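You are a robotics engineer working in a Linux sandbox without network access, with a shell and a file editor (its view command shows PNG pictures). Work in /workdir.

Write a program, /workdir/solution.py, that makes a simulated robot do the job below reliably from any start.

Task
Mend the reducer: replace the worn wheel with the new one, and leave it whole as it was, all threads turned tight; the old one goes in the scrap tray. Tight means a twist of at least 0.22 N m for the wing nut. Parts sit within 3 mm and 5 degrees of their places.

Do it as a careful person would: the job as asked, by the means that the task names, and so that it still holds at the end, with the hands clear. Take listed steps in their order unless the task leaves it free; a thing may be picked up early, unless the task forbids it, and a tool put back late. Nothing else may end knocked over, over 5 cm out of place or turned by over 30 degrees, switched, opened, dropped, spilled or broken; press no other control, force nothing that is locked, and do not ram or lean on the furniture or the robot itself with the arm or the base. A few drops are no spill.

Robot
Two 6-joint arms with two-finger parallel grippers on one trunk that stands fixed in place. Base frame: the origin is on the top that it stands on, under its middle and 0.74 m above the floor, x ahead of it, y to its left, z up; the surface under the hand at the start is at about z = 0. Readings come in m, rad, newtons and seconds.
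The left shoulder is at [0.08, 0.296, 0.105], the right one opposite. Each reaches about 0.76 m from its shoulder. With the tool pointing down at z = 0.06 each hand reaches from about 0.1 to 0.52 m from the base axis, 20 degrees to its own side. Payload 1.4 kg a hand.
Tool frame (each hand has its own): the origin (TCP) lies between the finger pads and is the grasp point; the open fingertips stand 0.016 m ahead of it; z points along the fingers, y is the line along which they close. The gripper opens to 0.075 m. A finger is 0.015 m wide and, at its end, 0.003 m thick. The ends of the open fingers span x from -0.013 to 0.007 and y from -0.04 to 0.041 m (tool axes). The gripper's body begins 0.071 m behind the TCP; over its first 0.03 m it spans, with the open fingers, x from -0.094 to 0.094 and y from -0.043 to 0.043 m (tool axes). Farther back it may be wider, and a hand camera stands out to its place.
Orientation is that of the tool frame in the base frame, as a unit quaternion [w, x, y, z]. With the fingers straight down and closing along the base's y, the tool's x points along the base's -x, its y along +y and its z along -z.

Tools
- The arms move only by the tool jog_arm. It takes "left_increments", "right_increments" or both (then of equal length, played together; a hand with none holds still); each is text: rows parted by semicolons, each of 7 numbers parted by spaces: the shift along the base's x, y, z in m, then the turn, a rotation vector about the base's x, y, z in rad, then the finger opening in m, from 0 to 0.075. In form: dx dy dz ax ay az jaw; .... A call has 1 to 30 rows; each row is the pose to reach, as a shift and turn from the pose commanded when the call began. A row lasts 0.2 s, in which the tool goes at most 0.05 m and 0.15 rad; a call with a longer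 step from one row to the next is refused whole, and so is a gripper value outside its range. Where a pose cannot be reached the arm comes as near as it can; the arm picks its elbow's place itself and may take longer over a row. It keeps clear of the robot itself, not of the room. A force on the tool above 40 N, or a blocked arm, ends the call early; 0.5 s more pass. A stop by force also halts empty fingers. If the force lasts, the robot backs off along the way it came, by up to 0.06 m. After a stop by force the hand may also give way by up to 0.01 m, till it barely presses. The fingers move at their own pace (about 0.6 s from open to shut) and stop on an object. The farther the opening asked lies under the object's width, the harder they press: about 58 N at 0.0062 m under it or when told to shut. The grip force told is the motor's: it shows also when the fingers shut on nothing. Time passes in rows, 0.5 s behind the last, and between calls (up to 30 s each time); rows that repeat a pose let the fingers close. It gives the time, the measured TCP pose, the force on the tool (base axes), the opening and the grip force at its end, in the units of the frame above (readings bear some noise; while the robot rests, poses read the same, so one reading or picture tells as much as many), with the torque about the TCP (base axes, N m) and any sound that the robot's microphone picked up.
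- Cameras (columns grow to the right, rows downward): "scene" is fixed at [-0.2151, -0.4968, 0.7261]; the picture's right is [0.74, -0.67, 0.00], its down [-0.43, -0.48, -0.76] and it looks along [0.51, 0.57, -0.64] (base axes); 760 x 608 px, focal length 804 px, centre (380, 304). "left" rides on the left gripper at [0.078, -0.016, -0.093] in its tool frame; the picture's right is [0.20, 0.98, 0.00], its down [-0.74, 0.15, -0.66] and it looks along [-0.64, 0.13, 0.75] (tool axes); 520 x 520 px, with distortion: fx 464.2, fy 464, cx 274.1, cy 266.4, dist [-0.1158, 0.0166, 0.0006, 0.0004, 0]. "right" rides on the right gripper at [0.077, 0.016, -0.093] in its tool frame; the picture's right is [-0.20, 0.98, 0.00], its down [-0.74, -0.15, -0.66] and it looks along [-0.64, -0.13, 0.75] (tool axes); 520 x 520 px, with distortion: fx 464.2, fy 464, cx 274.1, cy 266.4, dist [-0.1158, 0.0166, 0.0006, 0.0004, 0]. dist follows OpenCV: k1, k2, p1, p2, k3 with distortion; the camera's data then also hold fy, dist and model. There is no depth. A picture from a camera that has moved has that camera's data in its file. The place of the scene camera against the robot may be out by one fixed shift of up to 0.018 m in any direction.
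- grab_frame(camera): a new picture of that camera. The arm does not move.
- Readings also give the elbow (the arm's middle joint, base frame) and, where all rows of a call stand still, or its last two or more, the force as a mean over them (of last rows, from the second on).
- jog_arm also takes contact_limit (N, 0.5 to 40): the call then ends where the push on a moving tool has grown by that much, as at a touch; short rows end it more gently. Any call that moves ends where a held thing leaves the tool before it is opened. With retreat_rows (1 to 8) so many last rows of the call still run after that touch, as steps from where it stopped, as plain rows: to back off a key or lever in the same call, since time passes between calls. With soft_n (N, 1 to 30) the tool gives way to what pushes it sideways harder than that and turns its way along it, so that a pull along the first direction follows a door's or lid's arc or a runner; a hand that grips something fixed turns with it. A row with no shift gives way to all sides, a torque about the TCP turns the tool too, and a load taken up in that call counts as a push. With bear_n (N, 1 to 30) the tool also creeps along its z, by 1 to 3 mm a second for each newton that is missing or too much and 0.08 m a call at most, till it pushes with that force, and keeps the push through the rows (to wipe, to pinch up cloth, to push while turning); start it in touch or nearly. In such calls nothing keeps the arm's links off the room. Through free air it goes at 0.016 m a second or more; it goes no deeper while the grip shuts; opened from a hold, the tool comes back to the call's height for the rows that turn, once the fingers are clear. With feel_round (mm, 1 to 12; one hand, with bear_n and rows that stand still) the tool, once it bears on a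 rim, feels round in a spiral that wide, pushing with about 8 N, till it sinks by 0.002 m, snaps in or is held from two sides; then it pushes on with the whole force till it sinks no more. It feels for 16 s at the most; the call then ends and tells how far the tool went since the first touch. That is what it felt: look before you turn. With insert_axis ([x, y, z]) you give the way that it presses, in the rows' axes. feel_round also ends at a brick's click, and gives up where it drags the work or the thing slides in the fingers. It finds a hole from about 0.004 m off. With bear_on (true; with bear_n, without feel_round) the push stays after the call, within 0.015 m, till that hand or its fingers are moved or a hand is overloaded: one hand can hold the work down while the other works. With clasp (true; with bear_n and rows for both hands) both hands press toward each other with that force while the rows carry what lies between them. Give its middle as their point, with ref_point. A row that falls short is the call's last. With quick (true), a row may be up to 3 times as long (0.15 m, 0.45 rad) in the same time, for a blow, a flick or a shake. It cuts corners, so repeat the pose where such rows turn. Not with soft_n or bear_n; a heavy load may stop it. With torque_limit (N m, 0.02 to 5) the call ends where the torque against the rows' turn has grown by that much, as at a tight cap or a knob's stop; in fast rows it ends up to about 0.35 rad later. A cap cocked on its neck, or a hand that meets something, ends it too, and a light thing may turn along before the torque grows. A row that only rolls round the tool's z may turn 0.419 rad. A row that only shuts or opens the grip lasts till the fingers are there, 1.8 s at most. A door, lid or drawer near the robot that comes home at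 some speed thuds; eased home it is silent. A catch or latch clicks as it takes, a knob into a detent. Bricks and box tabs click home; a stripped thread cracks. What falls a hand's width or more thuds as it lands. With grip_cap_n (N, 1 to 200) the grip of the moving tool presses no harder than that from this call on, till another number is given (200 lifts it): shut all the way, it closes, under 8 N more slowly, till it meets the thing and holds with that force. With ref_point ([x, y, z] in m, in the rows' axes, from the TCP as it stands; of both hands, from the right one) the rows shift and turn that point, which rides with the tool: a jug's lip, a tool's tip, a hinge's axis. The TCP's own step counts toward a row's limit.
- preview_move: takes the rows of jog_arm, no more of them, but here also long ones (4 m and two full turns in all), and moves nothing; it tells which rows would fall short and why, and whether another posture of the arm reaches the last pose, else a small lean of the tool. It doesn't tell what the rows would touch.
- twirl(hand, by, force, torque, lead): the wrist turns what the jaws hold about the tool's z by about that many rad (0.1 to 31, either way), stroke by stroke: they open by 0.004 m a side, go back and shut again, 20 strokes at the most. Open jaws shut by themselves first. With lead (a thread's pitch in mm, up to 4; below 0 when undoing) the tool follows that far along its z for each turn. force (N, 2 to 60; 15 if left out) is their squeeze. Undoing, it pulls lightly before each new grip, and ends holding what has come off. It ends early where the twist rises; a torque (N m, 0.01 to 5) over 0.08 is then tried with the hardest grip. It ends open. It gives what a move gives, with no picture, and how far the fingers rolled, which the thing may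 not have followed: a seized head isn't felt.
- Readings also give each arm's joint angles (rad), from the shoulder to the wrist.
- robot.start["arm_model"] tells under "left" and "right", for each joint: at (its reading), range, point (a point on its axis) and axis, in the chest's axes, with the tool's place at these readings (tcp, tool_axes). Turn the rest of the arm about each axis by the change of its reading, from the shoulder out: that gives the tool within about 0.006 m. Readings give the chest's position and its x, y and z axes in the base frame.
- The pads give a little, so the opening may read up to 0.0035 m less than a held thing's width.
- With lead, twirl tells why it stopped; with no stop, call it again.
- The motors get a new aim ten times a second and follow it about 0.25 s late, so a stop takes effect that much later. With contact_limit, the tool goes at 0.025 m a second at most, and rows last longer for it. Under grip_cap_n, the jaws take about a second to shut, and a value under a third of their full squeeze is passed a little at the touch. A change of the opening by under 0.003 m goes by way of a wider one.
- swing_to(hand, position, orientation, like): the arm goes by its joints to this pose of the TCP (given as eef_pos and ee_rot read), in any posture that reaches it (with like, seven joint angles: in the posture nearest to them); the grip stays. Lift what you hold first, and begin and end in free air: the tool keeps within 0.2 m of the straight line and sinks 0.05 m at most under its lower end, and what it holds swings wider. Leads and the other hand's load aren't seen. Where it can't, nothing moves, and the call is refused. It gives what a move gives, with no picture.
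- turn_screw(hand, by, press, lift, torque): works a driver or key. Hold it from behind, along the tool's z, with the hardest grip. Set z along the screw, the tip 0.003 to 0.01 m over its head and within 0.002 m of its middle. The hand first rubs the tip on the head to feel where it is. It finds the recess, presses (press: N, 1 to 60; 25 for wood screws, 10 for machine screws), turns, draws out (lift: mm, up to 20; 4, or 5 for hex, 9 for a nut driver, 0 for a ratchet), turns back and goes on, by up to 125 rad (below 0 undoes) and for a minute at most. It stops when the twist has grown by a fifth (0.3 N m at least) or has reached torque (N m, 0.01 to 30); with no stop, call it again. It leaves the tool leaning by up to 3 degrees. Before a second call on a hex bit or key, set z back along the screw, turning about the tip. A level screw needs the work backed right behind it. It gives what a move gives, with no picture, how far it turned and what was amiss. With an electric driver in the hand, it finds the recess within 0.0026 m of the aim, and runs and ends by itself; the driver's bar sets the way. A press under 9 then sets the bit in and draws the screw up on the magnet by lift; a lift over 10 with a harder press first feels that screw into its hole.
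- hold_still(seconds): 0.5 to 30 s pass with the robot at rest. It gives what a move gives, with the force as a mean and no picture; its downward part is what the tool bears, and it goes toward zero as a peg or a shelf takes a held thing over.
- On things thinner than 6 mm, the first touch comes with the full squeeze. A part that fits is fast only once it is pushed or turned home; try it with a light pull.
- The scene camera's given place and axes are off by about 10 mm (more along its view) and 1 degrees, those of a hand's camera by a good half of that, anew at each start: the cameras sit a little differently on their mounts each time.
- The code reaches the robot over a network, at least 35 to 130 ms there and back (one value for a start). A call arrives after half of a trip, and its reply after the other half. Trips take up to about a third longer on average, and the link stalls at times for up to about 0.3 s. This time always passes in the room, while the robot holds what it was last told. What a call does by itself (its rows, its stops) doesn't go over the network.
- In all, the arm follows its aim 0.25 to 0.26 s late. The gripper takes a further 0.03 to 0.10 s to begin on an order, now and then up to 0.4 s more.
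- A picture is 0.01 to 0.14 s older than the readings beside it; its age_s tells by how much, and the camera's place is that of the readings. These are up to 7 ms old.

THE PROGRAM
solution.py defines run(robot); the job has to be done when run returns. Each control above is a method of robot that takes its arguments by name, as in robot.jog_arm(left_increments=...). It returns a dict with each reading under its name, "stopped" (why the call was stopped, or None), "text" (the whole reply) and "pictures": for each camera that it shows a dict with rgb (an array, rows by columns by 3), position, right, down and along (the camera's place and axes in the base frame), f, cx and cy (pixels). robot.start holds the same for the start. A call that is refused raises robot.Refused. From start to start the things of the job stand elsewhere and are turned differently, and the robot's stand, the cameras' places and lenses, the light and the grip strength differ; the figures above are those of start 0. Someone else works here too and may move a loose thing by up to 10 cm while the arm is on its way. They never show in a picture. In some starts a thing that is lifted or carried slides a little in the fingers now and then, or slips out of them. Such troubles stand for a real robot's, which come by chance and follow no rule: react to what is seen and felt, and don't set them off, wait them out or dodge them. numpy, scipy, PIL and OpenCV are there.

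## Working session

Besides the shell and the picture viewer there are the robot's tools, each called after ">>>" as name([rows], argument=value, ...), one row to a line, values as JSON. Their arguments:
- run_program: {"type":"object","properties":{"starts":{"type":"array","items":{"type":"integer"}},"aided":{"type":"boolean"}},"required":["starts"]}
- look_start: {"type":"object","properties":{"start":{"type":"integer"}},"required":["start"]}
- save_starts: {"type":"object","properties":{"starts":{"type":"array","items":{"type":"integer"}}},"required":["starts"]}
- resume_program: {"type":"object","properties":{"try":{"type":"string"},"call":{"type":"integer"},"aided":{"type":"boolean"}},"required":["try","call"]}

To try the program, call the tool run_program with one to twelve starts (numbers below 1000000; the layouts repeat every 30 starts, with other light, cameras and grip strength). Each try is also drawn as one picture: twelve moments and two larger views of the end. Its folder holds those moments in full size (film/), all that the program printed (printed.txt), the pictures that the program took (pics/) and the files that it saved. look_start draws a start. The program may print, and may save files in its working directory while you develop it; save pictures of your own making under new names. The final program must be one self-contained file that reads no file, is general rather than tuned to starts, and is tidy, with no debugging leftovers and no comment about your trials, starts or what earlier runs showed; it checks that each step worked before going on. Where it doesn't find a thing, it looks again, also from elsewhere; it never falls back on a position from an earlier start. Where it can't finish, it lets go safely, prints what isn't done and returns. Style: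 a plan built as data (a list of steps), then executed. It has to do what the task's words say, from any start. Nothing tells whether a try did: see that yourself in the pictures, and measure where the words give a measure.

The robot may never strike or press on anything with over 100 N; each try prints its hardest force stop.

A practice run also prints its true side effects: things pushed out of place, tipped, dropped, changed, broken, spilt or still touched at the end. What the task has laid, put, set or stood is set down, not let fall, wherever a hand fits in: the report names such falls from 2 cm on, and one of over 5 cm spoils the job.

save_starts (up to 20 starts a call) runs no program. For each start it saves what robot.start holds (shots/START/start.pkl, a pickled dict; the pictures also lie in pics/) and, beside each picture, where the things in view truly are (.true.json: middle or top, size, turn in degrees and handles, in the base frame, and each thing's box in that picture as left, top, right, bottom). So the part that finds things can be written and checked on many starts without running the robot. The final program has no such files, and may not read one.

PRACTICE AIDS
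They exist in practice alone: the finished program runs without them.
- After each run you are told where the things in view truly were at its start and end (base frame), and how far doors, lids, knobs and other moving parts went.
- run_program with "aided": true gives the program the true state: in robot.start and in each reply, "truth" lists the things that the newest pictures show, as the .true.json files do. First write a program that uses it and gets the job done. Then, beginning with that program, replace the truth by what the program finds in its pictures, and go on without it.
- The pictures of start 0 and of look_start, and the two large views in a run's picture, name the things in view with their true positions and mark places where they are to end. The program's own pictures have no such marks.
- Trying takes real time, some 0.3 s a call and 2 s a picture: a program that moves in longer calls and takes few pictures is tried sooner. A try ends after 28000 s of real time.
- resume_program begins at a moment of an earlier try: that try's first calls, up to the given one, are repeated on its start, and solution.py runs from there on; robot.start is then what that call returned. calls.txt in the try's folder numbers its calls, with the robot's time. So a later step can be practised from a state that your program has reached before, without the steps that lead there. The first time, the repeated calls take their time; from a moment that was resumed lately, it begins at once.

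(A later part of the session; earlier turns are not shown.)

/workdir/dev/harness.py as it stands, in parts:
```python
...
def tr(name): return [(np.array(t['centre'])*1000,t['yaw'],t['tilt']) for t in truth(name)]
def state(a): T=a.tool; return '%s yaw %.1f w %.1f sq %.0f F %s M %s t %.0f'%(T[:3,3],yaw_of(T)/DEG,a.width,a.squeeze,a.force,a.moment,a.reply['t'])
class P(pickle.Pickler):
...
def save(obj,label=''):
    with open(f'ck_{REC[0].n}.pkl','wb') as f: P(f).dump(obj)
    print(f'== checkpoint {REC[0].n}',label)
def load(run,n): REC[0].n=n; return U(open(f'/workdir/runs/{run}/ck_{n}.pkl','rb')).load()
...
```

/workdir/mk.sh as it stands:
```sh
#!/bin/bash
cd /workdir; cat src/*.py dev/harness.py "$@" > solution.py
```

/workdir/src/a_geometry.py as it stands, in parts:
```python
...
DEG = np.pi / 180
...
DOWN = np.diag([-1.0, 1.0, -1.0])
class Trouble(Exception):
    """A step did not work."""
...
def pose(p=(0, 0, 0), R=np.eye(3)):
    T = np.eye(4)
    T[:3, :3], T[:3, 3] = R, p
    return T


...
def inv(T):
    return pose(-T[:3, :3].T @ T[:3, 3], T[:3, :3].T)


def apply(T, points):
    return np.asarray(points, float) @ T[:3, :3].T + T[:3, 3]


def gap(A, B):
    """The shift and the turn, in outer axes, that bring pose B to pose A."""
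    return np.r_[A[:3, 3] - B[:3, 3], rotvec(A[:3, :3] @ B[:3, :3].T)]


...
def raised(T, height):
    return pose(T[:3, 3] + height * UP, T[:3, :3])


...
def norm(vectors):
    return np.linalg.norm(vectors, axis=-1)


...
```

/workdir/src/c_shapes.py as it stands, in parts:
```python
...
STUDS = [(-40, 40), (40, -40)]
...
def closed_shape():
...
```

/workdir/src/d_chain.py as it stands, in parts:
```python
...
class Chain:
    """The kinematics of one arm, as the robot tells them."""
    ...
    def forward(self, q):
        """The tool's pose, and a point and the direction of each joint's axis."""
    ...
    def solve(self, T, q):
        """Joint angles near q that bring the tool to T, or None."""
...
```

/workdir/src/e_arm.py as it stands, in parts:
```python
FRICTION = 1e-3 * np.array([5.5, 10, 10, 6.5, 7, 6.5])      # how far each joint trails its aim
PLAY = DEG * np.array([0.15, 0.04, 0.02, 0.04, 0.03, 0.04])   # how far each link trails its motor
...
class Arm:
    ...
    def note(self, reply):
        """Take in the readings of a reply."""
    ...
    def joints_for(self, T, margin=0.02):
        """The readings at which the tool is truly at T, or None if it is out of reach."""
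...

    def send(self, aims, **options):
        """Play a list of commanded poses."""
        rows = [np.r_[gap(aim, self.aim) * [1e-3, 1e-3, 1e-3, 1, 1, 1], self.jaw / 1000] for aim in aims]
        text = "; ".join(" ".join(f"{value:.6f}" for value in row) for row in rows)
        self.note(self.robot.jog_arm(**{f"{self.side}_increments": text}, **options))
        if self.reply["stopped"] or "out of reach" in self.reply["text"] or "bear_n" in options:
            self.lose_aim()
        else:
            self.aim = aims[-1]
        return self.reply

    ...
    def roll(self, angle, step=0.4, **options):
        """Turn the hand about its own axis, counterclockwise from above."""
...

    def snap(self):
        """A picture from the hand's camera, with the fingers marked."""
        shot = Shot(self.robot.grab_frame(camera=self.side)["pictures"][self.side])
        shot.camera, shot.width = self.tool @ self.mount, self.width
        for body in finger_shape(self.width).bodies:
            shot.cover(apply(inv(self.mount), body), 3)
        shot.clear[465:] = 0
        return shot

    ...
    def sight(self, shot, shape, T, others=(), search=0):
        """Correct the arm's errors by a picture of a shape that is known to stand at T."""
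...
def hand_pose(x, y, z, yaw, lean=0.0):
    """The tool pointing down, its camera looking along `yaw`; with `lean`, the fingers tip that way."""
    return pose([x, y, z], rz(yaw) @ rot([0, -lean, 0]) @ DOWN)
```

```bash
cd /workdir && cat runs/007_start15/printed.txt | cut -c1-220; sed -n 28,60p runs/007_start15/calls.txt | cut -c1-330; ls runs/007_start15 runs/007_start15/film
```

```text
[7] mount score 0.93 n 344 [ 4.06  2.9  -0.8 ]
[9] sight score 0.86 n 265 [ -4.51 -15.     3.95  -3.98  -0.27  -1.46]
[11] sight score 0.90 n 215 [ 0.58 -0.7  -0.04 -0.09 -0.24 -0.04]
[13] sight score 0.91 n 229 [-0.19 -1.78  1.13 -0.34  0.01  0.08]
[15] sight score 0.89 n 181 [ 0.05  0.5  -0.56  0.24 -0.01 -0.15]
[17] sight score 0.85 n 209 [-0.28  0.05 -0.07  0.03 -0.05 -0.02]
[-0.04  0.34  0.83  2.36  1.81  1.59] [13.31 -1.56 -0.6 ] [ 0.33 -1.08 -0.1  -0.17 -0.04  0.01 -0.05 -0.01  0.04]
[21] sight score 0.89 n 197 [-0.22 -0.35 -0.04 -0.01 -0.08 -0.07]
[180.21 190.76 103.82] yaw 0.3 w 55.0 sq 0 F [-0.3  0.2 -0.9] M [ 0.03 -0.01 -0.07] t 23
== checkpoint 21 
[25] sight score 0.89 n 185 [-0.97 -0.27  0.12  0.03 -0.09 -0.07]
[180.79 190.08  95.64] yaw 0.1 w 55.0 sq 0 F [ 2.   0.  -0.7] M [-0.04 -0.05 -0.01] t 26
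[29] sight score 0.88 n 154 [-0.14  0.29 -0.04  0.14 -0.11 -0.07]
[180.27 189.59  78.72] yaw -0.1 w 55.0 sq 0 F [ 1.4 -1.3  0.3] M [-0.02  0.06  0.02] t 28
== checkpoint 29 
[180.37 189.8   78.65] yaw -0.1 w 34.3 sq 55 F [ 1.3 -0.6  0.7] M [0.09 0.03 0.03] t 30
[31] sight score 0.86 n 162 [ 0.2  -0.19  0.05 -0.12  0.04  0.02]
[(array([180., 190.,  69.]), -90.0, 0), (array([260., 110.,  69.]), -90.0, 0)]
[180.41 190.05  78.09] yaw 55.8 w 34.3 sq 55 F [1.8 0.1 3.3] M [-0.1   0.   -0.08] t 32
[33] sight score 0.86 n 135 [ 0.41  0.   -0.43 -0.09 -0.19 -0.  ]
[(array([180., 190.,  69.]), -34.0, 0), (array([260., 110.,  69.]), -90.0, 0)]
[184.07 195.13  80.12] yaw -122.0 w 50.4 sq 0 F [ 1.8 -0.9  0.6] M [-0.05  0.01  0.02] t 35
[182.99 195.31  79.66] yaw -122.6 w 35.0 sq 22 F [1.1 2.2 1.9] M [-0.05  0.07 -0.03] t 36
[176.96 185.66  79.79] yaw 55.3 w 35.0 sq 22 F [ 0.7 -1.4  2. ] M [-0.22 -0.25 -0.04] t 39
[38] sight score 0.87 n 141 [ 0.67  0.92 -0.17  0.11 -0.19  0.08]
[(array([180., 190.,  70.]), 144.0, 0), (array([260., 110.,  69.]), -90.0, 0)]
[184.17 194.    79.95] yaw -121.9 w 49.9 sq 0 F [ 1.8 -1.7  1.1] M [0.   0.   0.04] t 42
[183.52 195.26  79.32] yaw -122.6 w 35.0 sq 21 F [1.1 1.3 0.8] M [0.   0.08 0.01] t 44
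[176.68 185.46  79.34] yaw 55.5 w 35.0 sq 21 F [ 0.  -1.6  2.8] M [-0.17 -0.2  -0.06] t 46
[43] sight score 0.85 n 139 [ 0.28  0.8  -0.2   0.12 -0.12 -0.18]
[(array([180., 190.,  70.]), -38.0, 0), (array([260., 110.,  69.]), -90.0, 0)]
[184.07 193.2   79.12] yaw -121.9 w 49.9 sq 0 F [ 1.2 -1.6  2.1] M [-0.02  0.07  0.02] t 50
[183.07 194.    78.97] yaw -122.8 w 34.8 sq 22 F [ 1.1 -0.6  0.1] M [0.04 0.12 0.09] t 51
[177.27 185.91  78.89] yaw 55.5 w 34.8 sq 21 F [ 0.4 -3.5  2.6] M [ 0.09  0.04 -0.06] t 53
[48] sight score 0.86 n 139 [ 0.33  0.41 -0.23  0.1  -0.13  0.  ]
[(array([180., 190.,  71.]), 140.0, 0), (array([260., 110.,  69.]), -90.0, 0)]
[184.14 192.72  79.91] yaw -122.0 w 49.9 sq 0 F [ 1.9 -2.   1.1] M [-0.05  0.02  0.01] t 57
[183.04 194.01  79.44] yaw -122.8 w 34.8 sq 21 F [ 0.9 -0.9  0.9] M [0.01 0.06 0.01] t 58
[176.9  185.91  79.37] yaw 55.4 w 34.8 sq 21 F [ 0.  -2.   2.7] M [-0.11 -0.29 -0.12] t 61
[53] sight score 0.85 n 139 [ 0.07  0.47 -0.24  0.01 -0.15  0.01]
[(array([180., 190.,  71.]), -43.0, 0), (array([260., 110.,  69.]), -90.0, 0)]
== checkpoint 53 
  [54] twirl: fingers rolled: -6.283 / strokes: 3
[180.33 190.31  94.27] yaw 53.7 w 74.6 sq 0 F [-0.2 -0.1 -0.4] M [0.01 0.02 0.  ] t 123
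[55] sight score 0.88 n 137 [-0.05 -0.62 -0.01 -0.2   0.06  0.08]
[(array([180., 190.,  72.]), -48.0, 0), (array([260., 110.,  69.]), -90.0, 0)]
28 28.5 s jog_arm
29 28.6 s grab_frame
30 29.7 s jog_arm
31 29.8 s grab_frame
32 31.5 s jog_arm
33 31.6 s grab_frame
34 32.6 s jog_arm
35 34.9 s jog_arm
36 36.5 s jog_arm
37 38.7 s jog_arm
38 38.8 s grab_frame
39 39.9 s jog_arm
40 42.1 s jog_arm
41 43.7 s jog_arm
42 46.0 s jog_arm
43 46.2 s grab_frame
44 47.3 s jog_arm
45 49.5 s jog_arm
46 51.1 s jog_arm
47 53.3 s jog_arm
48 53.5 s grab_frame
49 54.5 s jog_arm
50 56.8 s jog_arm
51 58.4 s jog_arm
52 60.6 s jog_arm
53 60.7 s grab_frame
54 122.8 s twirl
55 122.9 s grab_frame
runs/007_start15:
calls.txt
ck_21.pkl
ck_29.pkl
ck_53.pkl
film
film.png
fit_0007_01_mount.jpg
fit_0009_02_sight.jpg
fit_0011_03_sight.jpg
fit_0013_04_sight.jpg
fit_0015_05_sight.jpg
fit_0017_06_sight.jpg
fit_0021_07_sight.jpg
fit_0025_08_sight.jpg
fit_0029_09_sight.jpg
fit_0031_10_sight.jpg
fit_0033_11_sight.jpg
fit_0038_12_sight.jpg
fit_0043_13_sight.jpg
fit_0048_14_sight.jpg
fit_0053_15_sight.jpg
fit_0055_16_sight.jpg
pics
printed.txt
shots.pkl
solution.py

runs/007_start15/film:
00_0s.png
01_6s.png
02_12s.png
03_22s.png
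04_28s.png
05_33s.png
06_39s.png
07_44s.png
08_50s.png
09_61s.png
10_123s.png
11_123s.png
```

View /workdir/start0/pics/000_scene.png

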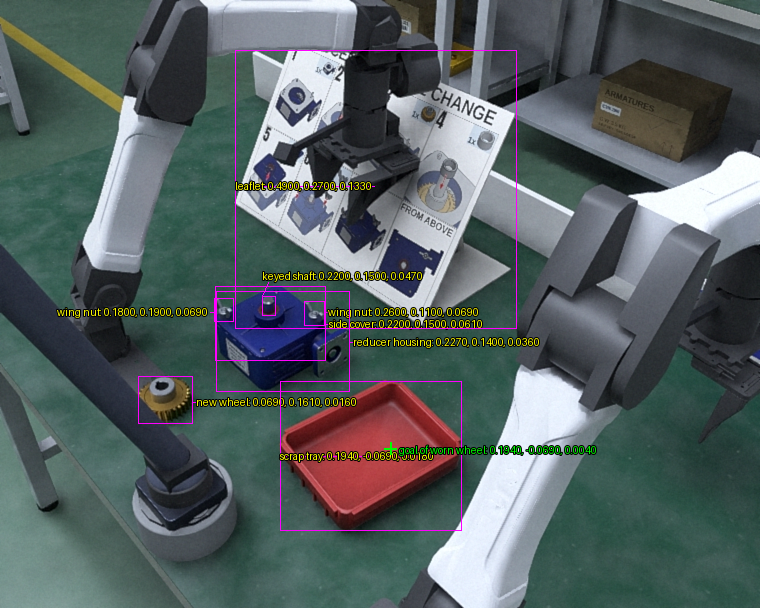

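```bash
cd /workdir && cat > dev/e2.py <<'E'
def main(robot):
    a,H=load('007_start15',21); CL=closed_shape()
    def rep(l):
        qa=a.chain.solve(a.aim,a.q); print(l,state(a),'dq',1000*(a.q-qa))
    rep('start')
    t=time.time()
    for ang,st in [(1.0,0.2),(-1,0.2),(-1,0.2),(-1.1,0.2),(1.1,0.2),(1,0.2),(1,0.2),(-3.1,0.4),(3.1,0.4),(-3.1,0.4),(3.1,0.4),(-3.1,0.2),(3.1,0.2)]:
        a.roll(ang,st); rep('%5.1f %.1f'%(ang,st))
    print(time.time()-t)
E
./mk.sh dev/e2.py
```

```text
(no output)
```

>>> resume_program(try="007_start15", call=21, aided=true)

```text
start 15: the program ran to its end; ended at 52 s after 13 calls; force stops 0; side effects: none; picture: runs/008_start15/film.png
truly, at the start (base frame, m): keyed shaft middle [0.22, 0.15, 0.047], turned -180.0 degrees; new wheel middle [0.344, 0.152, 0.016], turned 9.0 degrees; side cover middle [0.22, 0.15, 0.061], turned -90.0 degrees; wing nut middle [0.18, 0.19, 0.069], turned -90.0 degrees; wing nut middle [0.26, 0.11, 0.069], turned -90.0 degrees; scrap tray top [0.174, -0.099, 0.004], turned 100.0 degrees; leaflet middle [0.539, 0.143, 0.133], turned -88.0 degrees; reducer housing middle [0.227, 0.14, 0.036], turned -90.0 degrees; scrap tray middle [0.174, -0.099, 0.018], turned 100.0 degrees
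truly, at the end (base frame, m): keyed shaft middle [0.22, 0.15, 0.047], turned -180.0 degrees; new wheel middle [0.344, 0.152, 0.016], turned 9.0 degrees; side cover middle [0.22, 0.15, 0.061], turned -90.0 degrees; wing nut middle [0.18, 0.19, 0.069], turned -90.0 degrees; wing nut middle [0.26, 0.11, 0.069], turned -90.0 degrees; scrap tray top [0.174, -0.099, 0.004], turned 100.0 degrees; reducer housing middle [0.227, 0.14, 0.036], turned -90.0 degrees; scrap tray middle [0.174, -0.099, 0.018], turned 100.0 degrees; leaflet middle [0.539, 0.143, 0.133], turned -88.0 degrees
start [180.21 190.76 103.82] yaw 0.3 w 55.0 sq 0 F [-0.3  0.2 -0.9] M [ 0.03 -0.01 -0.07] t 23 dq [ 0.13  6.44 14.04 -3.23  2.21 -5.92]
  1.0 0.2 [187.   185.31 107.35] yaw 56.9 w 55.0 sq 0 F [ 1.6 -2.8  0.6] M [ 0.04 -0.04 -0.06] t 25 dq [  7.09  15.91 -16.68  -8.26   6.19  -7.91]
 -1.0 0.2 [179.26 191.15 106.23] yaw 1.6 w 55.0 sq 0 F [-0.9  1.5 -2.1] M [0.08 0.08 0.03] t 27 dq [-4.48 -8.94 13.97  3.11 -3.67  7.87]
 -1.0 0.2 [182.55 192.22 108.49] yaw -55.6 w 55.0 sq 0 F [ 0.8  0.  -0.8] M [0.01 0.01 0.03] t 28 dq [-6.97  2.    2.66  3.83 -6.56  7.02]
 -1.1 0.2 [188.03 190.57 110.46] yaw -118.7 w 55.0 sq 0 F [-0.6 -0.8  0.4] M [-0.02 -0.02  0.04] t 30 dq [ -4.36   5.45 -10.62  -2.82  -4.32  10.05]
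  1.1 0.2 [180.78 193.16 108.35] yaw -57.6 w 55.0 sq 0 F [-2.1 -0.5 -0.3] M [ 0.09  0.03 -0.01] t 32 dq [ 8.89 -5.21  8.73  6.57  5.66 -4.37]
  1.0 0.2 [184.88 186.07 109.27] yaw -0.2 w 55.0 sq 0 F [ 2.1 -1.9  1.7] M [ 0.02  0.   -0.01] t 34 dq [ 10.71  11.95 -15.22  -0.9    7.1   -1.  ]
  1.0 0.2 [185.99 186.6  107.75] yaw 57.2 w 55.0 sq 0 F [ 2.9 -1.   2.4] M [-0.01 -0.06 -0.05] t 35 dq [  1.04  10.13 -14.84  -2.98   4.31  -9.46]
 -3.1 0.4 [187.76 190.14 109.7 ] yaw -118.7 w 55.0 sq 0 F [ 2.5 -0.7  2.6] M [-0.07 -0.02  0.02] t 38 dq [-1.38  7.86 -8.86 -7.06 -4.06 13.02]
  3.1 0.4 [185.33 186.4  107.14] yaw 57.0 w 55.0 sq 0 F [ 1.4 -1.2  1.9] M [ 0.   -0.05 -0.05] t 40 dq [  9.3    7.83 -12.12  -4.36   9.19  -4.04]
 -3.1 0.4 [187.43 191.11 110.42] yaw -118.7 w 55.0 sq 0 F [ 1.6 -0.5  1.5] M [-0.05  0.03  0.04] t 42 dq [ -4.87   5.94 -10.78  -1.04  -6.25   9.59]
  3.1 0.4 [185.46 186.56 106.54] yaw 57.2 w 55.0 sq 0 F [ 0.4 -0.5  1.2] M [-0.01 -0.04  0.03] t 44 dq [ 3.02  8.27 -9.08 -6.98  4.44 -7.48]
 -3.1 0.2 [188.99 189.92 110.39] yaw -118.9 w 55.0 sq 0 F [0.6 0.1 0.3] M [-0.05  0.02 -0.02] t 48 dq [ -6.7   10.85 -13.38  -5.37  -4.71   3.25]
  3.1 0.2 [185.68 186.98 106.19] yaw 57.2 w 55.0 sq 0 F [ 1.4 -0.4  1. ] M [-0.01 -0.07 -0.04] t 52 dq [ 4.26 10.3  -9.47 -6.55  8.45 -6.42]
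37.942588806152344
```

```bash
cd /workdir && python3 - <<'E'
exec(open('dev/lib.py').read())
for s in range(0,30,3):
    st=pickle.load(open(f'shots/{s}/start.pkl','rb'))
    c=Chain(st,'left'); T,P,A=c.forward(c.at)
    print(s,st['left_eef_pos'],st['left_ee_rot'],st['right_eef_pos'],st['right_ee_rot'],'J6 axis in tool',(T[:3,:3].T@A[5]).round(4).tolist(),apply(inv(T),P[5]))
E
cat > dev/e2.py <<'E'
def main(robot):
    a,H=load('007_start15',21); CL=closed_shape()
    st=pickle.load(open('/workdir/shots/15/start.pkl','rb'))
    R0=Rotation.from_quat(np.roll(st['left_ee_rot'],-1)).as_matrix()
    a.aim=a.aim@pose(R=R0.T@DOWN)
    def rep(l):
        qa=a.chain.solve(a.aim,a.q); print(l,state(a),'dq',1000*(a.q-qa))
    rep('start')
    for ang,st in [(1.0,0.4),(-3.1,0.4),(3.1,0.4),(-3.1,0.4),(3.1,0.4)]:
        a.roll(ang,st); rep('%5.1f %.1f'%(ang,st))
    T=raised(a.aim,3)
    r=robot.swing_to(hand='left',position=(T[:3,3]/1000).tolist(),orientation=np.roll(Rotation.from_matrix(T[:3,:3]).as_quat(),1).tolist()); a.note(r); a.aim=T; rep('swing'); print(r['text'])
    for ang,st in [(-3.1,0.4),(3.1,0.4),(-3.1,0.4),(3.1,0.4)]:
        a.roll(ang,st); rep('%5.1f %.1f'%(ang,st))
    for ang,st in [(-3.1,1.2),(3.1,1.2),(-3.1,0.8),(3.1,0.8)]:
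        try: a.roll(ang,st,quick=True); rep('quick %5.1f %.1f'%(ang,st))
        except robot.Refused as e: print(e)
E
./mk.sh dev/e2.py
```

```text
0 [0.3871, 0.2214, 0.1271] [-0.004, 0.0, 1.0, -0.002] [0.3971, -0.2959, 0.1267] [-0.004, -0.001, 1.0, 0.003] J6 axis in tool [0.0, 0.0, -1.0] [ -44.02   -0.08 -131.  ]
3 [0.3052, 0.2965, 0.1221] [0.0, -0.001, 1.0, -0.002] [0.3964, -0.2956, 0.1243] [-0.009, 0.001, 1.0, 0.002] J6 axis in tool [-0.0, -0.0, -1.0] [ -44.03    0.01 -131.02]
6 [0.3969, 0.2956, 0.1202] [-0.003, 0.0, 1.0, -0.004] [0.3967, -0.2959, 0.1243] [-0.009, 0.002, 1.0, 0.004] J6 axis in tool [0.0, 0.0, -1.0] [ -44.08   -0.07 -130.98]
9 [0.3977, 0.2954, 0.1275] [0.001, 0.0, 1.0, -0.004] [0.3972, -0.2956, 0.1244] [-0.008, 0.001, 1.0, 0.004] J6 axis in tool [-0.0, 0.0, -1.0] [ -44.     -0.07 -131.  ]
12 [0.3055, 0.2954, 0.1249] [0.0, 0.001, 1.0, -0.005] [0.3967, -0.2956, 0.1245] [-0.008, 0.001, 1.0, 0.004] J6 axis in tool [0.0, 0.0, -1.0] [ -44.05   -0.01 -130.92]
15 [0.3975, 0.2957, 0.1175] [-0.002, -0.001, 1.0, -0.004] [0.3978, -0.2955, 0.1243] [-0.006, 0.0, 1.0, 0.004] J6 axis in tool [-0.0, -0.0, -1.0] [ -43.97   -0.04 -131.05]
18 [0.3958, 0.296, 0.1215] [-0.006, -0.001, 1.0, -0.002] [0.3961, -0.2959, 0.1249] [-0.009, 0.001, 1.0, 0.003] J6 axis in tool [-0.0, -0.0, -1.0] [ -44.01    0.01 -131.05]
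21 [0.3977, 0.295, 0.1116] [-0.003, 0.0, 1.0, -0.004] [0.3982, -0.2953, 0.1232] [-0.006, 0.001, 1.0, 0.004] J6 axis in tool [-0.0, -0.0, -1.0] [ -43.98    0.02 -130.95]
24 [0.3044, 0.2965, 0.1322] [-0.004, -0.001, 1.0, -0.003] [0.3972, -0.2959, 0.124] [-0.009, 0.002, 1.0, 0.003] J6 axis in tool [-0.0, -0.0, -1.0] [ -43.98   -0.04 -130.98]
27 [0.3959, 0.2952, 0.1206] [-0.004, 0.0, 1.0, -0.004] [0.3963, -0.2956, 0.1241] [-0.01, 0.001, 1.0, 0.004] J6 axis in tool [-0.0, -0.0, -1.0] [ -44.06    0.02 -131.03]
```

>>> resume_program(try="007_start15", call=21, aided=true)

```text
start 15: the program ran to its end; ended at 44 s after 14 calls; force stops 0; side effects: none; picture: runs/009_start15/film.png
truly, at the start (base frame, m): keyed shaft middle [0.22, 0.15, 0.047], turned -180.0 degrees; new wheel middle [0.344, 0.152, 0.016], turned 9.0 degrees; side cover middle [0.22, 0.15, 0.061], turned -90.0 degrees; wing nut middle [0.18, 0.19, 0.069], turned -90.0 degrees; wing nut middle [0.26, 0.11, 0.069], turned -90.0 degrees; scrap tray top [0.174, -0.099, 0.004], turned 100.0 degrees; leaflet middle [0.539, 0.143, 0.133], turned -88.0 degrees; reducer housing middle [0.227, 0.14, 0.036], turned -90.0 degrees; scrap tray middle [0.174, -0.099, 0.018], turned 100.0 degrees
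truly, at the end (base frame, m): keyed shaft middle [0.22, 0.15, 0.047], turned -180.0 degrees; new wheel middle [0.344, 0.152, 0.016], turned 9.0 degrees; side cover middle [0.22, 0.15, 0.061], turned -90.0 degrees; wing nut middle [0.18, 0.19, 0.069], turned -90.0 degrees; wing nut middle [0.26, 0.11, 0.069], turned -90.0 degrees; scrap tray top [0.174, -0.099, 0.004], turned 100.0 degrees; reducer housing middle [0.227, 0.14, 0.036], turned -90.0 degrees; scrap tray middle [0.174, -0.099, 0.018], turned 100.0 degrees; leaflet middle [0.539, 0.143, 0.133], turned -88.0 degrees
start [180.21 190.76 103.82] yaw 0.3 w 55.0 sq 0 F [-0.3  0.2 -0.9] M [ 0.03 -0.01 -0.07] t 23 dq [ -7.87   5.39  15.77  -4.63  -7.17 -11.86]
  1.0 0.4 [186.65 185.51 107.75] yaw 57.3 w 55.0 sq 0 F [ 2.1 -0.5  1.9] M [-0.03 -0.06 -0.03] t 25 dq [ -0.71   4.45 -10.56 -10.93  -1.43  -7.32]
 -3.1 0.4 [187.9 191.  109.6] yaw -118.7 w 55.0 sq 0 F [ 1.2 -0.2  0.9] M [-0.06  0.01  0.05] t 27 dq [ -7.87  12.36 -10.86  -2.1   -7.71   7.32]
  3.1 0.4 [184.4  187.26 106.72] yaw 56.7 w 55.0 sq 0 F [ 1.2 -2.2  0.9] M [ 0.06 -0.05 -0.01] t 29 dq [ -4.97   0.68  -4.32  -7.39  -3.12 -22.39]
 -3.1 0.4 [187.57 189.63 110.45] yaw -118.9 w 55.0 sq 0 F [ 1.9 -1.7  1.9] M [-0.07 -0.03  0.04] t 31 dq [ -1.51  13.77 -15.28  -1.25  -7.49  10.21]
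  3.1 0.4 [184.51 186.05 107.52] yaw 57.0 w 55.0 sq 0 F [ 0.1 -2.  -0.1] M [ 0.03 -0.11 -0.03] t 34 dq [ 6.34 -3.15 -6.38 -7.22  1.7  -4.86]
swing [182.26 188.61 107.29] yaw 57.5 w 55.0 sq 0 F [-1.3 -0.2 -1.9] M [ 0.   -0.07 -0.05] t 34 dq [-1.66 -4.16  7.03 -5.04  1.67 -4.25]
t: 34.4
left_eef_pos: [0.1791, 0.181, 0.1124]
left_ee_rot: [-0.002, -0.47, 0.882, -0.037]
left_force: [-1.3, -0.2, -1.9]
left_moment: [0.0, -0.07, -0.05]
left_grip_width: 0.055
left_grasp_force: 0.0
left_joint angles: [0.476, -0.473, 0.0, 2.243, 1.314, 1.525, 1.456]
left_elbow: [-0.0289, 0.346, 0.34]
right_eef_pos: [0.3978, -0.2953, 0.1243]
right_ee_rot: [-0.006, 0.0, 1.0, 0.004]
right_force: [0.2, 0.5, -0.3]
right_moment: [-0.02, 0.01, -0.03]
right_grip_width: 0.0749
right_grasp_force: 0.0
right_joint angles: [0.01, 0.445, 0.0, 1.283, 1.426, 1.564, 0.01]
right_elbow: [0.1939, -0.299, 0.3429]
chest position: [-0.0002, 0.0001, 0.105]
chest axes: [[1.0, 0.0, 0.0], [0.0, 1.0, 0.0], [0.0, 0.0, 1.0]]
 -3.1 0.4 [187.71 189.88 112.73] yaw -118.7 w 55.0 sq 0 F [ 3.5 -2.1  2.9] M [0.   0.   0.02] t 37 dq [ -3.73  11.75 -11.34  -5.08  -7.6   11.49]
  3.1 0.4 [184.88 187.11 109.67] yaw 57.0 w 55.0 sq 0 F [ 1.4 -1.7  0.8] M [ 0.05 -0.04 -0.02] t 39 dq [ 4.88  4.32 -7.86 -4.9   7.25 -6.69]
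 -3.1 0.4 [187.34 190.1  112.31] yaw -118.8 w 55.0 sq 0 F [ 2.3 -3.6  1.4] M [-0.06  0.03  0.  ] t 41 dq [-2.38  7.89 -7.48 -7.12 -7.66 11.13]
  3.1 0.4 [185.46 186.59 110.15] yaw 56.9 w 55.0 sq 0 F [ 1.3 -1.7  1.8] M [ 0.05 -0.05 -0.01] t 43 dq [  3.02   7.41 -10.92  -5.36   4.27 -10.22]
row 1 steps farther than a row can; nothing moved
row 1 steps farther than a row can; nothing moved
row 1 steps farther than a row can; nothing moved
row 1 steps farther than a row can; nothing moved
```

```bash
cd /workdir && for d in runs/004_* runs/005_* runs/007* runs/008* runs/009*; do echo $d $(stat -c %y $d/solution.py | cut -c12-19) $(ls -tr $d/pics/*.png 2>/dev/null| head -1 | xargs -r stat -c %y | cut -c12-19) $(stat -c %y $d/printed.txt | cut -c12-19) $(stat -c %y $d/film.png | cut -c12-19) $(tail -1 $d/calls.txt); done; ls -la --time-style=full-iso runs/007_start15 | cut -c30-100 | head -20
```

```text
runs/004_start15 00:37:33 00:00:00 00:37:34 00:00:00 111 100.8 s jog_arm
runs/004_start23 00:37:34 00:00:00 00:37:34 00:00:00 222 185.2 s jog_arm
runs/004_start8 00:37:33 00:00:00 00:37:34 00:00:00 111 92.8 s jog_arm
runs/005_start15 00:51:50 00:00:00 00:51:50 00:00:00 173 232.8 s jog_arm
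runs/005_start21 00:51:50 00:00:00 00:51:51 00:00:00 173 219.6 s jog_arm
runs/007_start15 01:10:49 00:00:00 01:15:26 00:00:00 55 122.9 s grab_frame
runs/008_start15 01:21:54 00:00:00 01:23:06 00:00:00 34 52.0 s jog_arm
runs/009_start15 01:25:42 00:00:00 01:26:18 00:00:00 31 43.4 s jog_arm

4096 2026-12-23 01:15:52.523156279 +0000 .
4096 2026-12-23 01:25:42.263181153 +0000 ..
1024 1970-01-01 00:00:00.000000000 +0000 calls.txt
7871 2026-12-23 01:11:30.481440364 +0000 ck_21.pkl
7872 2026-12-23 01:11:40.616596303 +0000 ck_29.pkl
7877 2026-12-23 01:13:18.190587413 +0000 ck_53.pkl
4096 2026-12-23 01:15:52.511156278 +0000 film
8220 1970-01-01 00:00:00.000000000 +0000 film.png
4335 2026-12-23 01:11:01.390267286 +0000 fit_0007_01_mount.jpg
8945 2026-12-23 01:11:03.443144086 +0000 fit_0009_02_sight.jpg
9071 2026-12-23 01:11:07.965098869 +0000 fit_0011_03_sight.jpg
4311 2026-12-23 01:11:12.309027616 +0000 fit_0013_04_sight.jpg
5902 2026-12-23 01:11:17.227144667 +0000 fit_0015_05_sight.jpg
1233 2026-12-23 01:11:22.151739256 +0000 fit_0017_06_sight.jpg
5806 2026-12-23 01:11:30.477510231 +0000 fit_0021_07_sight.jpg
4177 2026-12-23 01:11:35.371346161 +0000 fit_0025_08_sight.jpg
2076 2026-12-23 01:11:40.612279310 +0000 fit_0029_09_sight.jpg
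2412 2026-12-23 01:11:45.206592396 +0000 fit_0031_10_sight.jpg
2466 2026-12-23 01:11:52.455217841 +0000 fit_0033_11_sight.jpg
```

```bash
cd /workdir && python3 - <<'E'
s=open('src/e_arm.py').read()
i=s.index('    def send(self'); j=s.index('    def snap(self')
s=s[:i]+'''    def send(self, rows, **options):
        """Play a list of commanded poses, each with its opening."""
        text = "; ".join(" ".join(f"{value:.6f}" for value in np.r_[gap(aim, self.aim), jaw] * METRES)
                         for aim, jaw in rows)
        self.note(self.robot.jog_arm(**{f"{self.side}_increments": text}, **options))
        self.aim, self.jaw = rows[-1]
        if self.reply["stopped"] or "out of reach" in self.reply["text"] or "bear_n" in options:
            self.lose_aim()
        return self.reply

    def lose_aim(self):
        self.aim, self.learning = self.chain.forward(self.q + self.droop)[0], 0.7

    def drive(self, path, pace=35.0, free=True, **options):
        """Follow joint waypoints, aiming past each by what friction holds back.
        A plain number in the path is a new opening for the fingers."""
        start = self.chain.solve(self.aim, self.q)
        aim, jaw, before, q, rows = self.q if start is None else start, self.jaw, self.q, self.q, []
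        wind, swing = aim - q - self.droop, 0.42 if options.get("quick") else 0.14
        for goal in path:
            if np.isscalar(goal):
                rows += rows[-1:] + [(self.chain.forward(aim)[0], goal)]
                jaw = goal
                continue
            wind = wind + (FRICTION * np.sign(goal - q) - wind) * (1 - np.exp(-np.abs(goal - q) / 0.004))
            end = np.clip(goal + self.droop + wind, self.chain.range[:, 0] + 0.013, self.chain.range[:, 1] - 0.013)
            way = [self.chain.forward(aim + share * (end - aim))[0] for share in np.linspace(0, 1, 9)]
            steps = np.array([gap(b, a) for a, b in zip(way, way[1:])])
            count = int(np.ceil(8 * max(norm(steps[:, :3]).max() / pace, norm(steps[:, 3:]).max() / swing, 0.01)))
            rows += [(self.chain.forward(aim + (end - aim) * (k + 1) / count)[0], jaw) for k in range(count)]
            aim, before, q = end, q, goal
        for k in range(0, len(rows), 30):
            if self.send(rows[k:k + 30], **options)["stopped"]:
                return False
        if free and self.aim is rows[-1][0]:
            moved = self.q - before
            sure = 1 - np.exp(-(moved / 0.01) ** 2)
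            self.droop += self.learning * sure * (aim - self.q - FRICTION * np.sign(moved) - self.droop)
            self.learning = max(0.2, self.learning * (1 - 0.35 * sure[1:3].mean()))
        return True

    def go(self, *poses, within=None, tries=8, **options):
        """Take the tool through these true poses; with `within`, correct it till it is that near the last."""
        path = [T if np.isscalar(T) else self.joints_for(T) for T in poses]
        if any(q is None for q in path):
            raise Trouble(f"the {self.side} arm cannot reach a pose")
        if not self.drive(path, **options):
            raise Trouble(f"the {self.side} arm was stopped: {self.reply['stopped']}")
        for attempt in range(tries if within else 0):
            if self.miss(poses[-1]) < within * (1 + 0.1 * attempt):
                break
            self.go(poses[-1])

    def miss(self, T):
        error = gap(T, self.tool)
        return max(norm(error[:2]), 0.6 * abs(error[2]), 50 * norm(error[3:]))

    def grip(self, jaw, force=200):
        self.send([(self.aim, jaw)], grip_cap_n=force)

'''+s[j:]
s=s.replace("FRICTION = 1e-3","METRES = np.array([1e-3, 1e-3, 1e-3, 1, 1, 1, 1e-3])\nFRICTION = 1e-3",1)
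open('src/e_arm.py','w').write(s)
E
cat > dev/e2.py <<'E'
def main(robot):
    a,H=load('007_start15',21); CL=closed_shape()
    x,y=apply(H,[*STUDS[0],0])[:2]
    def rep(l):
        qa=a.chain.solve(a.aim,a.q); print(l,state(a),'dq',1000*(a.q-qa+a.droop))
    z=100; t=time.time()
    a.go(hand_pose(x,y,z,-2.1),within=0.7); rep('start')
    for k in range(3):
        a.go(*[hand_pose(x,y,z,w) for w in np.linspace(-2.1,1.04,9)[1:]],quick=True,free=False); rep('fw')
        a.go(*[hand_pose(x,y,z,w) for w in np.linspace(1.04,-2.1,9)[1:]],quick=True,free=False); rep('bk')
    for k in range(2):
        a.go(*[hand_pose(x,y,z,w) for w in np.linspace(-2.1,1.04,13)[1:]],quick=True,free=False); rep('fw')
        a.go(*[hand_pose(x,y,z,w) for w in np.linspace(1.04,-2.1,13)[1:]],quick=True,free=False); rep('bk')
    print(time.time()-t)
    z=79
    a.go(hand_pose(x,y,96,0),within=0.7);a.sight(a.snap(),CL,H)
    a.go(hand_pose(x,y,z,0),within=0.7); rep('at')
    a.go(29.,*[hand_pose(x,y,z,w) for w in np.linspace(0,1.04,5)[1:]],46.,free=False); rep('first')
    t=time.time()
    for k in range(10):
        a.go(*[hand_pose(x,y,z,w) for w in np.linspace(1.04,-2.1,9)[1:]],quick=True,free=False); rep('bk')
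        a.go(hand_pose(x,y,z,-2.1),within=1); rep('co')
        a.go(32.,*[hand_pose(x,y,z+.5*(i+1)/8,w) for i,w in enumerate(np.linspace(-2.1,1.04,9)[1:])],46.,quick=True,free=False); rep('fw'); z+=.5
    print(time.time()-t)
    a.sight(a.snap(),CL,H); print(tr('wing nut'),tr('keyed shaft')); save((a,H,z))
E
./mk.sh dev/e2.py
```

```text
(no output)
```

>>> resume_program(try="007_start15", call=21, aided=true)

```text
start 15: the program ran to its end; ended at 135 s after 58 calls; force stops 0; side effects: none; picture: runs/010_start15/film.png
truly, at the start (base frame, m): keyed shaft middle [0.22, 0.15, 0.047], turned -180.0 degrees; new wheel middle [0.344, 0.152, 0.016], turned 9.0 degrees; side cover middle [0.22, 0.15, 0.061], turned -90.0 degrees; wing nut middle [0.18, 0.19, 0.069], turned -90.0 degrees; wing nut middle [0.26, 0.11, 0.069], turned -90.0 degrees; scrap tray top [0.174, -0.099, 0.004], turned 100.0 degrees; leaflet middle [0.539, 0.143, 0.133], turned -88.0 degrees; reducer housing middle [0.227, 0.14, 0.036], turned -90.0 degrees; scrap tray middle [0.174, -0.099, 0.018], turned 100.0 degrees
truly, at the end (base frame, m): keyed shaft middle [0.22, 0.15, 0.047], turned -180.0 degrees; new wheel middle [0.344, 0.152, 0.016], turned 9.0 degrees; side cover middle [0.22, 0.15, 0.061], turned -90.0 degrees; wing nut middle [0.18, 0.19, 0.074], turned -48.0 degrees; wing nut middle [0.26, 0.11, 0.069], turned -90.0 degrees; scrap tray top [0.174, -0.099, 0.004], turned 100.0 degrees; reducer housing middle [0.227, 0.141, 0.036], turned -90.0 degrees; scrap tray middle [0.174, -0.099, 0.018], turned 100.0 degrees; leaflet middle [0.539, 0.143, 0.133], turned -88.0 degrees
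 dq [-6.53 -3.24 -7.85 -0.19 -6.19  4.43]
fw [180.18 190.41  82.18] yaw 59.6 w 45.8 sq 0 F [ 1.6 -0.9  2. ] M [-0.01 -0.03  0.01] t 97 dq [  7.08   3.17 -11.1   -3.02   2.3    2.13]
bk [179.32 191.01  83.37] yaw -119.5 w 45.8 sq 0 F [-0.1 -0.1  0.6] M [-0.04 -0.04  0.03] t 99 dq [ -9.8    5.4  -15.82   1.55  -1.88   9.15]
co [180.5  189.33  81.67] yaw -120.4 w 45.8 sq 0 F [ 0.8  0.  -1.2] M [ 0.01  0.05 -0.05] t 102 dq [-8.27  1.48  6.16  6.34 -7.62 -1.75]
fw [180.45 190.7   81.98] yaw 59.3 w 45.6 sq 0 F [-0.4 -0.8  1.1] M [ 0.03 -0.04 -0.06] t 105 dq [  6.54  11.52 -12.68  -3.45   3.27  -4.66]
bk [179.92 190.61  83.41] yaw -119.6 w 45.6 sq 0 F [ 0.8 -0.1  0.4] M [-0.04 -0.06  0.03] t 107 dq [ -9.28  10.32 -16.46  -0.77   0.28   8.57]
co [180.15 190.63  81.27] yaw -120.6 w 45.6 sq 0 F [-2.5  1.7 -1.1] M [0.04 0.01 0.  ] t 109 dq [-7.05 -7.71  1.88  6.78 -7.69 -6.21]
fw [180.31 191.33  83.13] yaw 59.7 w 45.6 sq 0 F [1.4 0.  0.9] M [-0.02 -0.04 -0.08] t 112 dq [  2.27   4.86 -11.45  -1.16   1.11  -3.09]
bk [179.98 189.42  83.85] yaw -119.7 w 45.6 sq 0 F [ 2.1 -1.5  1.3] M [-0.02 -0.05  0.02] t 114 dq [ -3.72  10.15 -16.22  -5.22   2.23  12.45]
co [179.93 189.42  82.99] yaw -120.4 w 45.6 sq 0 F [ 0.2 -1.5  2. ] M [0.   0.09 0.04] t 118 dq [ -0.41   3.15 -13.71   7.35 -11.19  -1.13]
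fw [180.38 190.79  83.51] yaw 59.6 w 45.6 sq 0 F [ 1.7 -1.4  1.5] M [ 0.   -0.01 -0.04] t 121 dq [  8.36   4.23 -11.25  -3.17   4.2    1.07]
bk [179.97 189.71  83.99] yaw -119.5 w 45.6 sq 0 F [ 0.7 -0.3  1. ] M [-0.06 -0.04  0.08] t 123 dq [ -4.86  11.95 -15.66  -5.63   2.56  15.72]
co [179.53 190.45  83.19] yaw -120.1 w 45.6 sq 0 F [ 1.4 -1.2  0.9] M [-0.03  0.01  0.02] t 124 dq [-6.9   6.97 -9.93  0.37 -5.15  8.74]
fw [180.06 191.1   83.29] yaw 59.6 w 46.3 sq 0 F [ 1.  -3.  -0.4] M [ 0.03 -0.08 -0.01] t 127 dq [  6.48  10.4  -11.43  -1.66   5.26   0.33]
bk [178.79 190.9   84.68] yaw -119.7 w 46.3 sq 0 F [ 1.8 -2.3  2.1] M [ 0.01 -0.05  0.07] t 129 dq [ -4.12   4.35 -12.16  -1.36   0.51  12.04]
co [179.72 189.7   83.94] yaw -120.3 w 46.3 sq 0 F [-1. -1. -2.] M [-0.01  0.05  0.01] t 132 dq [ 4.72  5.39  8.57  8.35 -4.32  6.12]
fw [181.14 191.14  84.93] yaw 60.0 w 46.3 sq 0 F [ 0.8 -1.9  1.4] M [0.04 0.   0.06] t 135 dq [  5.9    7.18 -14.36  -0.85   6.73   4.33]
150.07900285720825
[79] sight score 0.85 n 145 [-0.22 -0.02 -0.06  0.02 -0.1  -0.06]
[(array([180., 190.,  74.]), -48.0, 0), (array([260., 110.,  69.]), -90.0, 0)] [(array([220., 150.,  47.]), -180.0, 0)]
== checkpoint 79
```

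```bash
cd /workdir && cat > dev/e2.py <<'E'
def main(robot):
    a,H,z=load('010_start15',79); CL=closed_shape()
    x,y=apply(H,[*STUDS[0],0])[:2]
    for k in range(17):
        a.go(*[hand_pose(x,y,z,w) for w in np.linspace(1.04,-2.1,9)[1:]],32.,*[hand_pose(x,y,z+.5*(i+1)/8,w) for i,w in enumerate(np.linspace(-2.1,1.04,9)[1:])],46.,quick=True,free=False); z+=.5
        s=a.snap(); print(k,z,state(a),tr('wing nut')[0])
        save((a,H,z))
        if tr('wing nut')[0][0][2]<z-12: break
E
./mk.sh dev/e2.py
```

```text
(no output)
```

>>> resume_program(try="010_start15", call=79, aided=true)

```text
start 15: the program ran to its end; ended at 139 s after 1 calls; force stops 0; side effects: none; picture: runs/011_start15/film.png
truly, at the start (base frame, m): keyed shaft middle [0.22, 0.15, 0.047], turned -180.0 degrees; new wheel middle [0.344, 0.152, 0.016], turned 9.0 degrees; side cover middle [0.22, 0.15, 0.061], turned -90.0 degrees; wing nut middle [0.18, 0.19, 0.069], turned -90.0 degrees; wing nut middle [0.26, 0.11, 0.069], turned -90.0 degrees; scrap tray top [0.174, -0.099, 0.004], turned 100.0 degrees; leaflet middle [0.539, 0.143, 0.133], turned -88.0 degrees; reducer housing middle [0.227, 0.14, 0.036], turned -90.0 degrees; scrap tray middle [0.174, -0.099, 0.018], turned 100.0 degrees
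truly, at the end (base frame, m): keyed shaft middle [0.22, 0.15, 0.047], turned -180.0 degrees; new wheel middle [0.344, 0.152, 0.016], turned 9.0 degrees; side cover middle [0.22, 0.15, 0.061], turned -90.0 degrees; wing nut middle [0.18, 0.19, 0.074], turned -32.0 degrees; wing nut middle [0.26, 0.11, 0.069], turned -90.0 degrees; scrap tray top [0.174, -0.099, 0.004], turned 100.0 degrees; reducer housing middle [0.227, 0.141, 0.036], turned -90.0 degrees; scrap tray middle [0.174, -0.099, 0.018], turned 100.0 degrees; leaflet middle [0.539, 0.143, 0.133], turned -88.0 degrees
  [80] jog_arm: stopped in row 14 (left hand): the held thing left the tool; the commanded pose is now the measured one
Traceback (most recent call last):
  File "solution.py", line 665, in run
    try: main(REC[0])
         ~~~~^^^^^^^^
  File "solution.py", line 672, in main
    a.go(*[hand_pose(x,y,z,w) for w in np.linspace(1.04,-2.1,9)[1:]],32.,*[hand_pose(x,y,z+.5*(i+1)/8,w) for i,w in enumerate(np.linspace(-2.1,1.04,9)[1:])],46.,quick=True,free=False); z+=.5
    ~~~~^^^^^^^^^^^^^^^^^^^^^^^^^^^^^^^^^^^^^^^^^^^^^^^^^^^^^^^^^^^^^^^^^^^^^^^^^^^^^^^^^^^^^^^^^^^^^^^^^^^^^^^^^^^^^^^^^^^^^^^^^^^^^^^^^^^^^^^^^^^^^^^^^^^^^^^^^^^^^^^^^^^^^^^^^^^^^^^
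  File "solution.py", line 529, in go
    raise Trouble(f"the {self.side} arm was stopped: {self.reply['stopped']}")
<run_path>.Trouble: the left arm was stopped: stopped in row 14 (left hand): the held thing left the tool; the commanded pose is now the measured one
```

```bash
cd /workdir && cat > dev/e2.py <<'E'
def main(robot):
    a,H,z=load('010_start15',79); CL=closed_shape()
    x,y=apply(H,[*STUDS[0],0])[:2]; z=80
    def arc(w0,w1,z0,z1):
        n=int(np.ceil(abs(w1-w0)/0.4)); return [hand_pose(x,y,z0+(z1-z0)*s,w0+(w1-w0)*s) for s in np.arange(1,n+1)/n]
    a.go(*arc(1.04,-48*DEG,84,z),within=1)
    a.go(9.); a.snap(); print(state(a))
    a.go(*arc(-48*DEG,1.04,z,z),44.,free=False)
    for k in range(17):
        a.go(*arc(1.04,-2.1,z,z),9.,*arc(-2.1,1.04,z,z+.5),44.,quick=True,free=False); z+=.5
        s=a.snap(); print(k,z,state(a),tr('wing nut')[0])
        save((a,H,z))
        if tr('wing nut')[0][0][2]<z-8: break
E
./mk.sh dev/e2.py
```

```text
(no output)
```

>>> resume_program(try="010_start15", call=79, aided=true)

```text
start 15: the program ran to its end; ended at 184 s after 20 calls; force stops 0; side effects: none; picture: runs/012_start15/film.png
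truly, at the start (base frame, m): keyed shaft middle [0.22, 0.15, 0.047], turned -180.0 degrees; new wheel middle [0.344, 0.152, 0.016], turned 9.0 degrees; side cover middle [0.22, 0.15, 0.061], turned -90.0 degrees; wing nut middle [0.18, 0.19, 0.069], turned -90.0 degrees; wing nut middle [0.26, 0.11, 0.069], turned -90.0 degrees; scrap tray top [0.174, -0.099, 0.004], turned 100.0 degrees; leaflet middle [0.539, 0.143, 0.133], turned -88.0 degrees; reducer housing middle [0.227, 0.14, 0.036], turned -90.0 degrees; scrap tray middle [0.174, -0.099, 0.018], turned 100.0 degrees
truly, at the end (base frame, m): keyed shaft middle [0.22, 0.15, 0.047], turned -180.0 degrees; new wheel middle [0.344, 0.152, 0.016], turned 9.0 degrees; side cover middle [0.22, 0.15, 0.061], turned -90.0 degrees; wing nut middle [0.18, 0.19, 0.075], turned -132.0 degrees; wing nut middle [0.26, 0.11, 0.069], turned -90.0 degrees; scrap tray top [0.174, -0.099, 0.004], turned 100.0 degrees; reducer housing middle [0.227, 0.141, 0.036], turned -90.0 degrees; scrap tray middle [0.174, -0.099, 0.018], turned 100.0 degrees; leaflet middle [0.539, 0.143, 0.133], turned -88.0 degrees
[180.23 189.76  80.34] yaw -48.3 w 13.0 sq 32 F [1.7 0.8 0.5] M [-0.04  0.01  0.  ] t 142
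0 80.5 [180.94 191.46  81.85] yaw 59.9 w 43.9 sq 0 F [ 1.3 -1.3  1.2] M [ 0.02 -0.05 -0.05] t 152 (array([180., 190.,  75.]), -124.0, 0)
== checkpoint 87 
1 81.0 [180.22 190.1   82.81] yaw 59.7 w 43.9 sq 0 F [ 1.6 -2.9  1.9] M [-0.01  0.02 -0.04] t 157 (array([180., 190.,  75.]), 54.0, 0)
== checkpoint 89 
2 81.5 [179.95 190.33  82.86] yaw 59.7 w 43.7 sq 0 F [ 1.5 -2.6  1.4] M [-0.03  0.   -0.03] t 162 (array([180., 190.,  75.]), -126.0, 0)
== checkpoint 91 
3 82.0 [181.23 190.47  83.45] yaw 60.2 w 43.9 sq 0 F [ 2.1 -1.1  1.9] M [-0.04 -0.02 -0.04] t 168 (array([180., 190.,  75.]), 55.0, 0)
== checkpoint 93 
4 82.5 [180.68 191.89  82.74] yaw 60.1 w 43.9 sq 0 F [-0.4 -1.5  2. ] M [ 0.   -0.06 -0.02] t 173 (array([180., 190.,  75.]), -128.0, 0)
== checkpoint 95 
5 83.0 [179.89 191.72  82.83] yaw 60.2 w 43.9 sq 0 F [ 0.9 -1.7  0.1] M [-0.01 -0.05 -0.02] t 178 (array([180., 190.,  75.]), 52.0, 0)
== checkpoint 97 
6 83.5 [180.75 190.7   83.52] yaw 60.1 w 43.7 sq 0 F [ 1.  -1.5  1.6] M [-0.02 -0.01  0.01] t 184 (array([180., 190.,  75.]), -132.0, 0)
== checkpoint 99
```

```bash
cd /workdir && cat > dev/e2.py <<'E'
def main(robot):
    a,H,z=load('012_start15',89); CL=closed_shape()
    x,y=apply(H,[*STUDS[0],0])[:2]
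    def arc(w0,w1,z0,z1):
        n=int(np.ceil(abs(w1-w0)/0.4)); return [hand_pose(x,y,z0+(z1-z0)*s,w0+(w1-w0)*s) for s in np.arange(1,n+1)/n]
    w=54*DEG
    a.go(hand_pose(x,y,81,w),within=0.6); a.snap()
    a.go(7.); a.snap(); print(state(a))
    for z in (85,92,105):
        a.go(hand_pose(x,y,z,w),pace=5); a.sight(a.snap(),CL,H); print(state(a),tr('wing nut')[0])
    save((a,H))
    a.go(hand_pose(150,245,105,0),hand_pose(190,255,40,0),within=1); a.snap(); print(state(a),tr('wing nut'))
    a.drive([a.joints_for(hand_pose(190,255,10,0))],pace=3,free=False,contact_limit=3); a.snap(); print(state(a),tr('wing nut'))
    a.go(44.); a.snap(); print(state(a),tr('wing nut'))
    a.go(hand_pose(190,255,60,0)); a.snap()
    a.go(hand_pose(190,255,110,0)); a.snap()
    save((a,H))
    x,y=apply(H,[*STUDS[1],0])[:2]
    w=-np.pi/2
    a.go(hand_pose(x,y,110,w),hand_pose(x,y,100,w),within=1); a.sight(a.snap(),CL,H)
    z=75
    a.go(hand_pose(x,y,z,w),within=0.7); a.sight(a.snap(),CL,H); print(state(a),a.q)
    save((a,H))
    a.go(0.,*arc(w,0.8,z,z+.4),44.,free=False); z+=.4
    for k in range(13):
        a.go(*arc(.8,.8-np.pi,z,z),9.,*arc(.8-np.pi,.8,z,z+.5),44.,quick=True,free=False); z=min(z+.5,80.5)
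        if k>8: a.snap(); print(k,z,state(a),tr('wing nut'))
    save((a,H))
E
./mk.sh dev/e2.py
```

```text
(no output)
```

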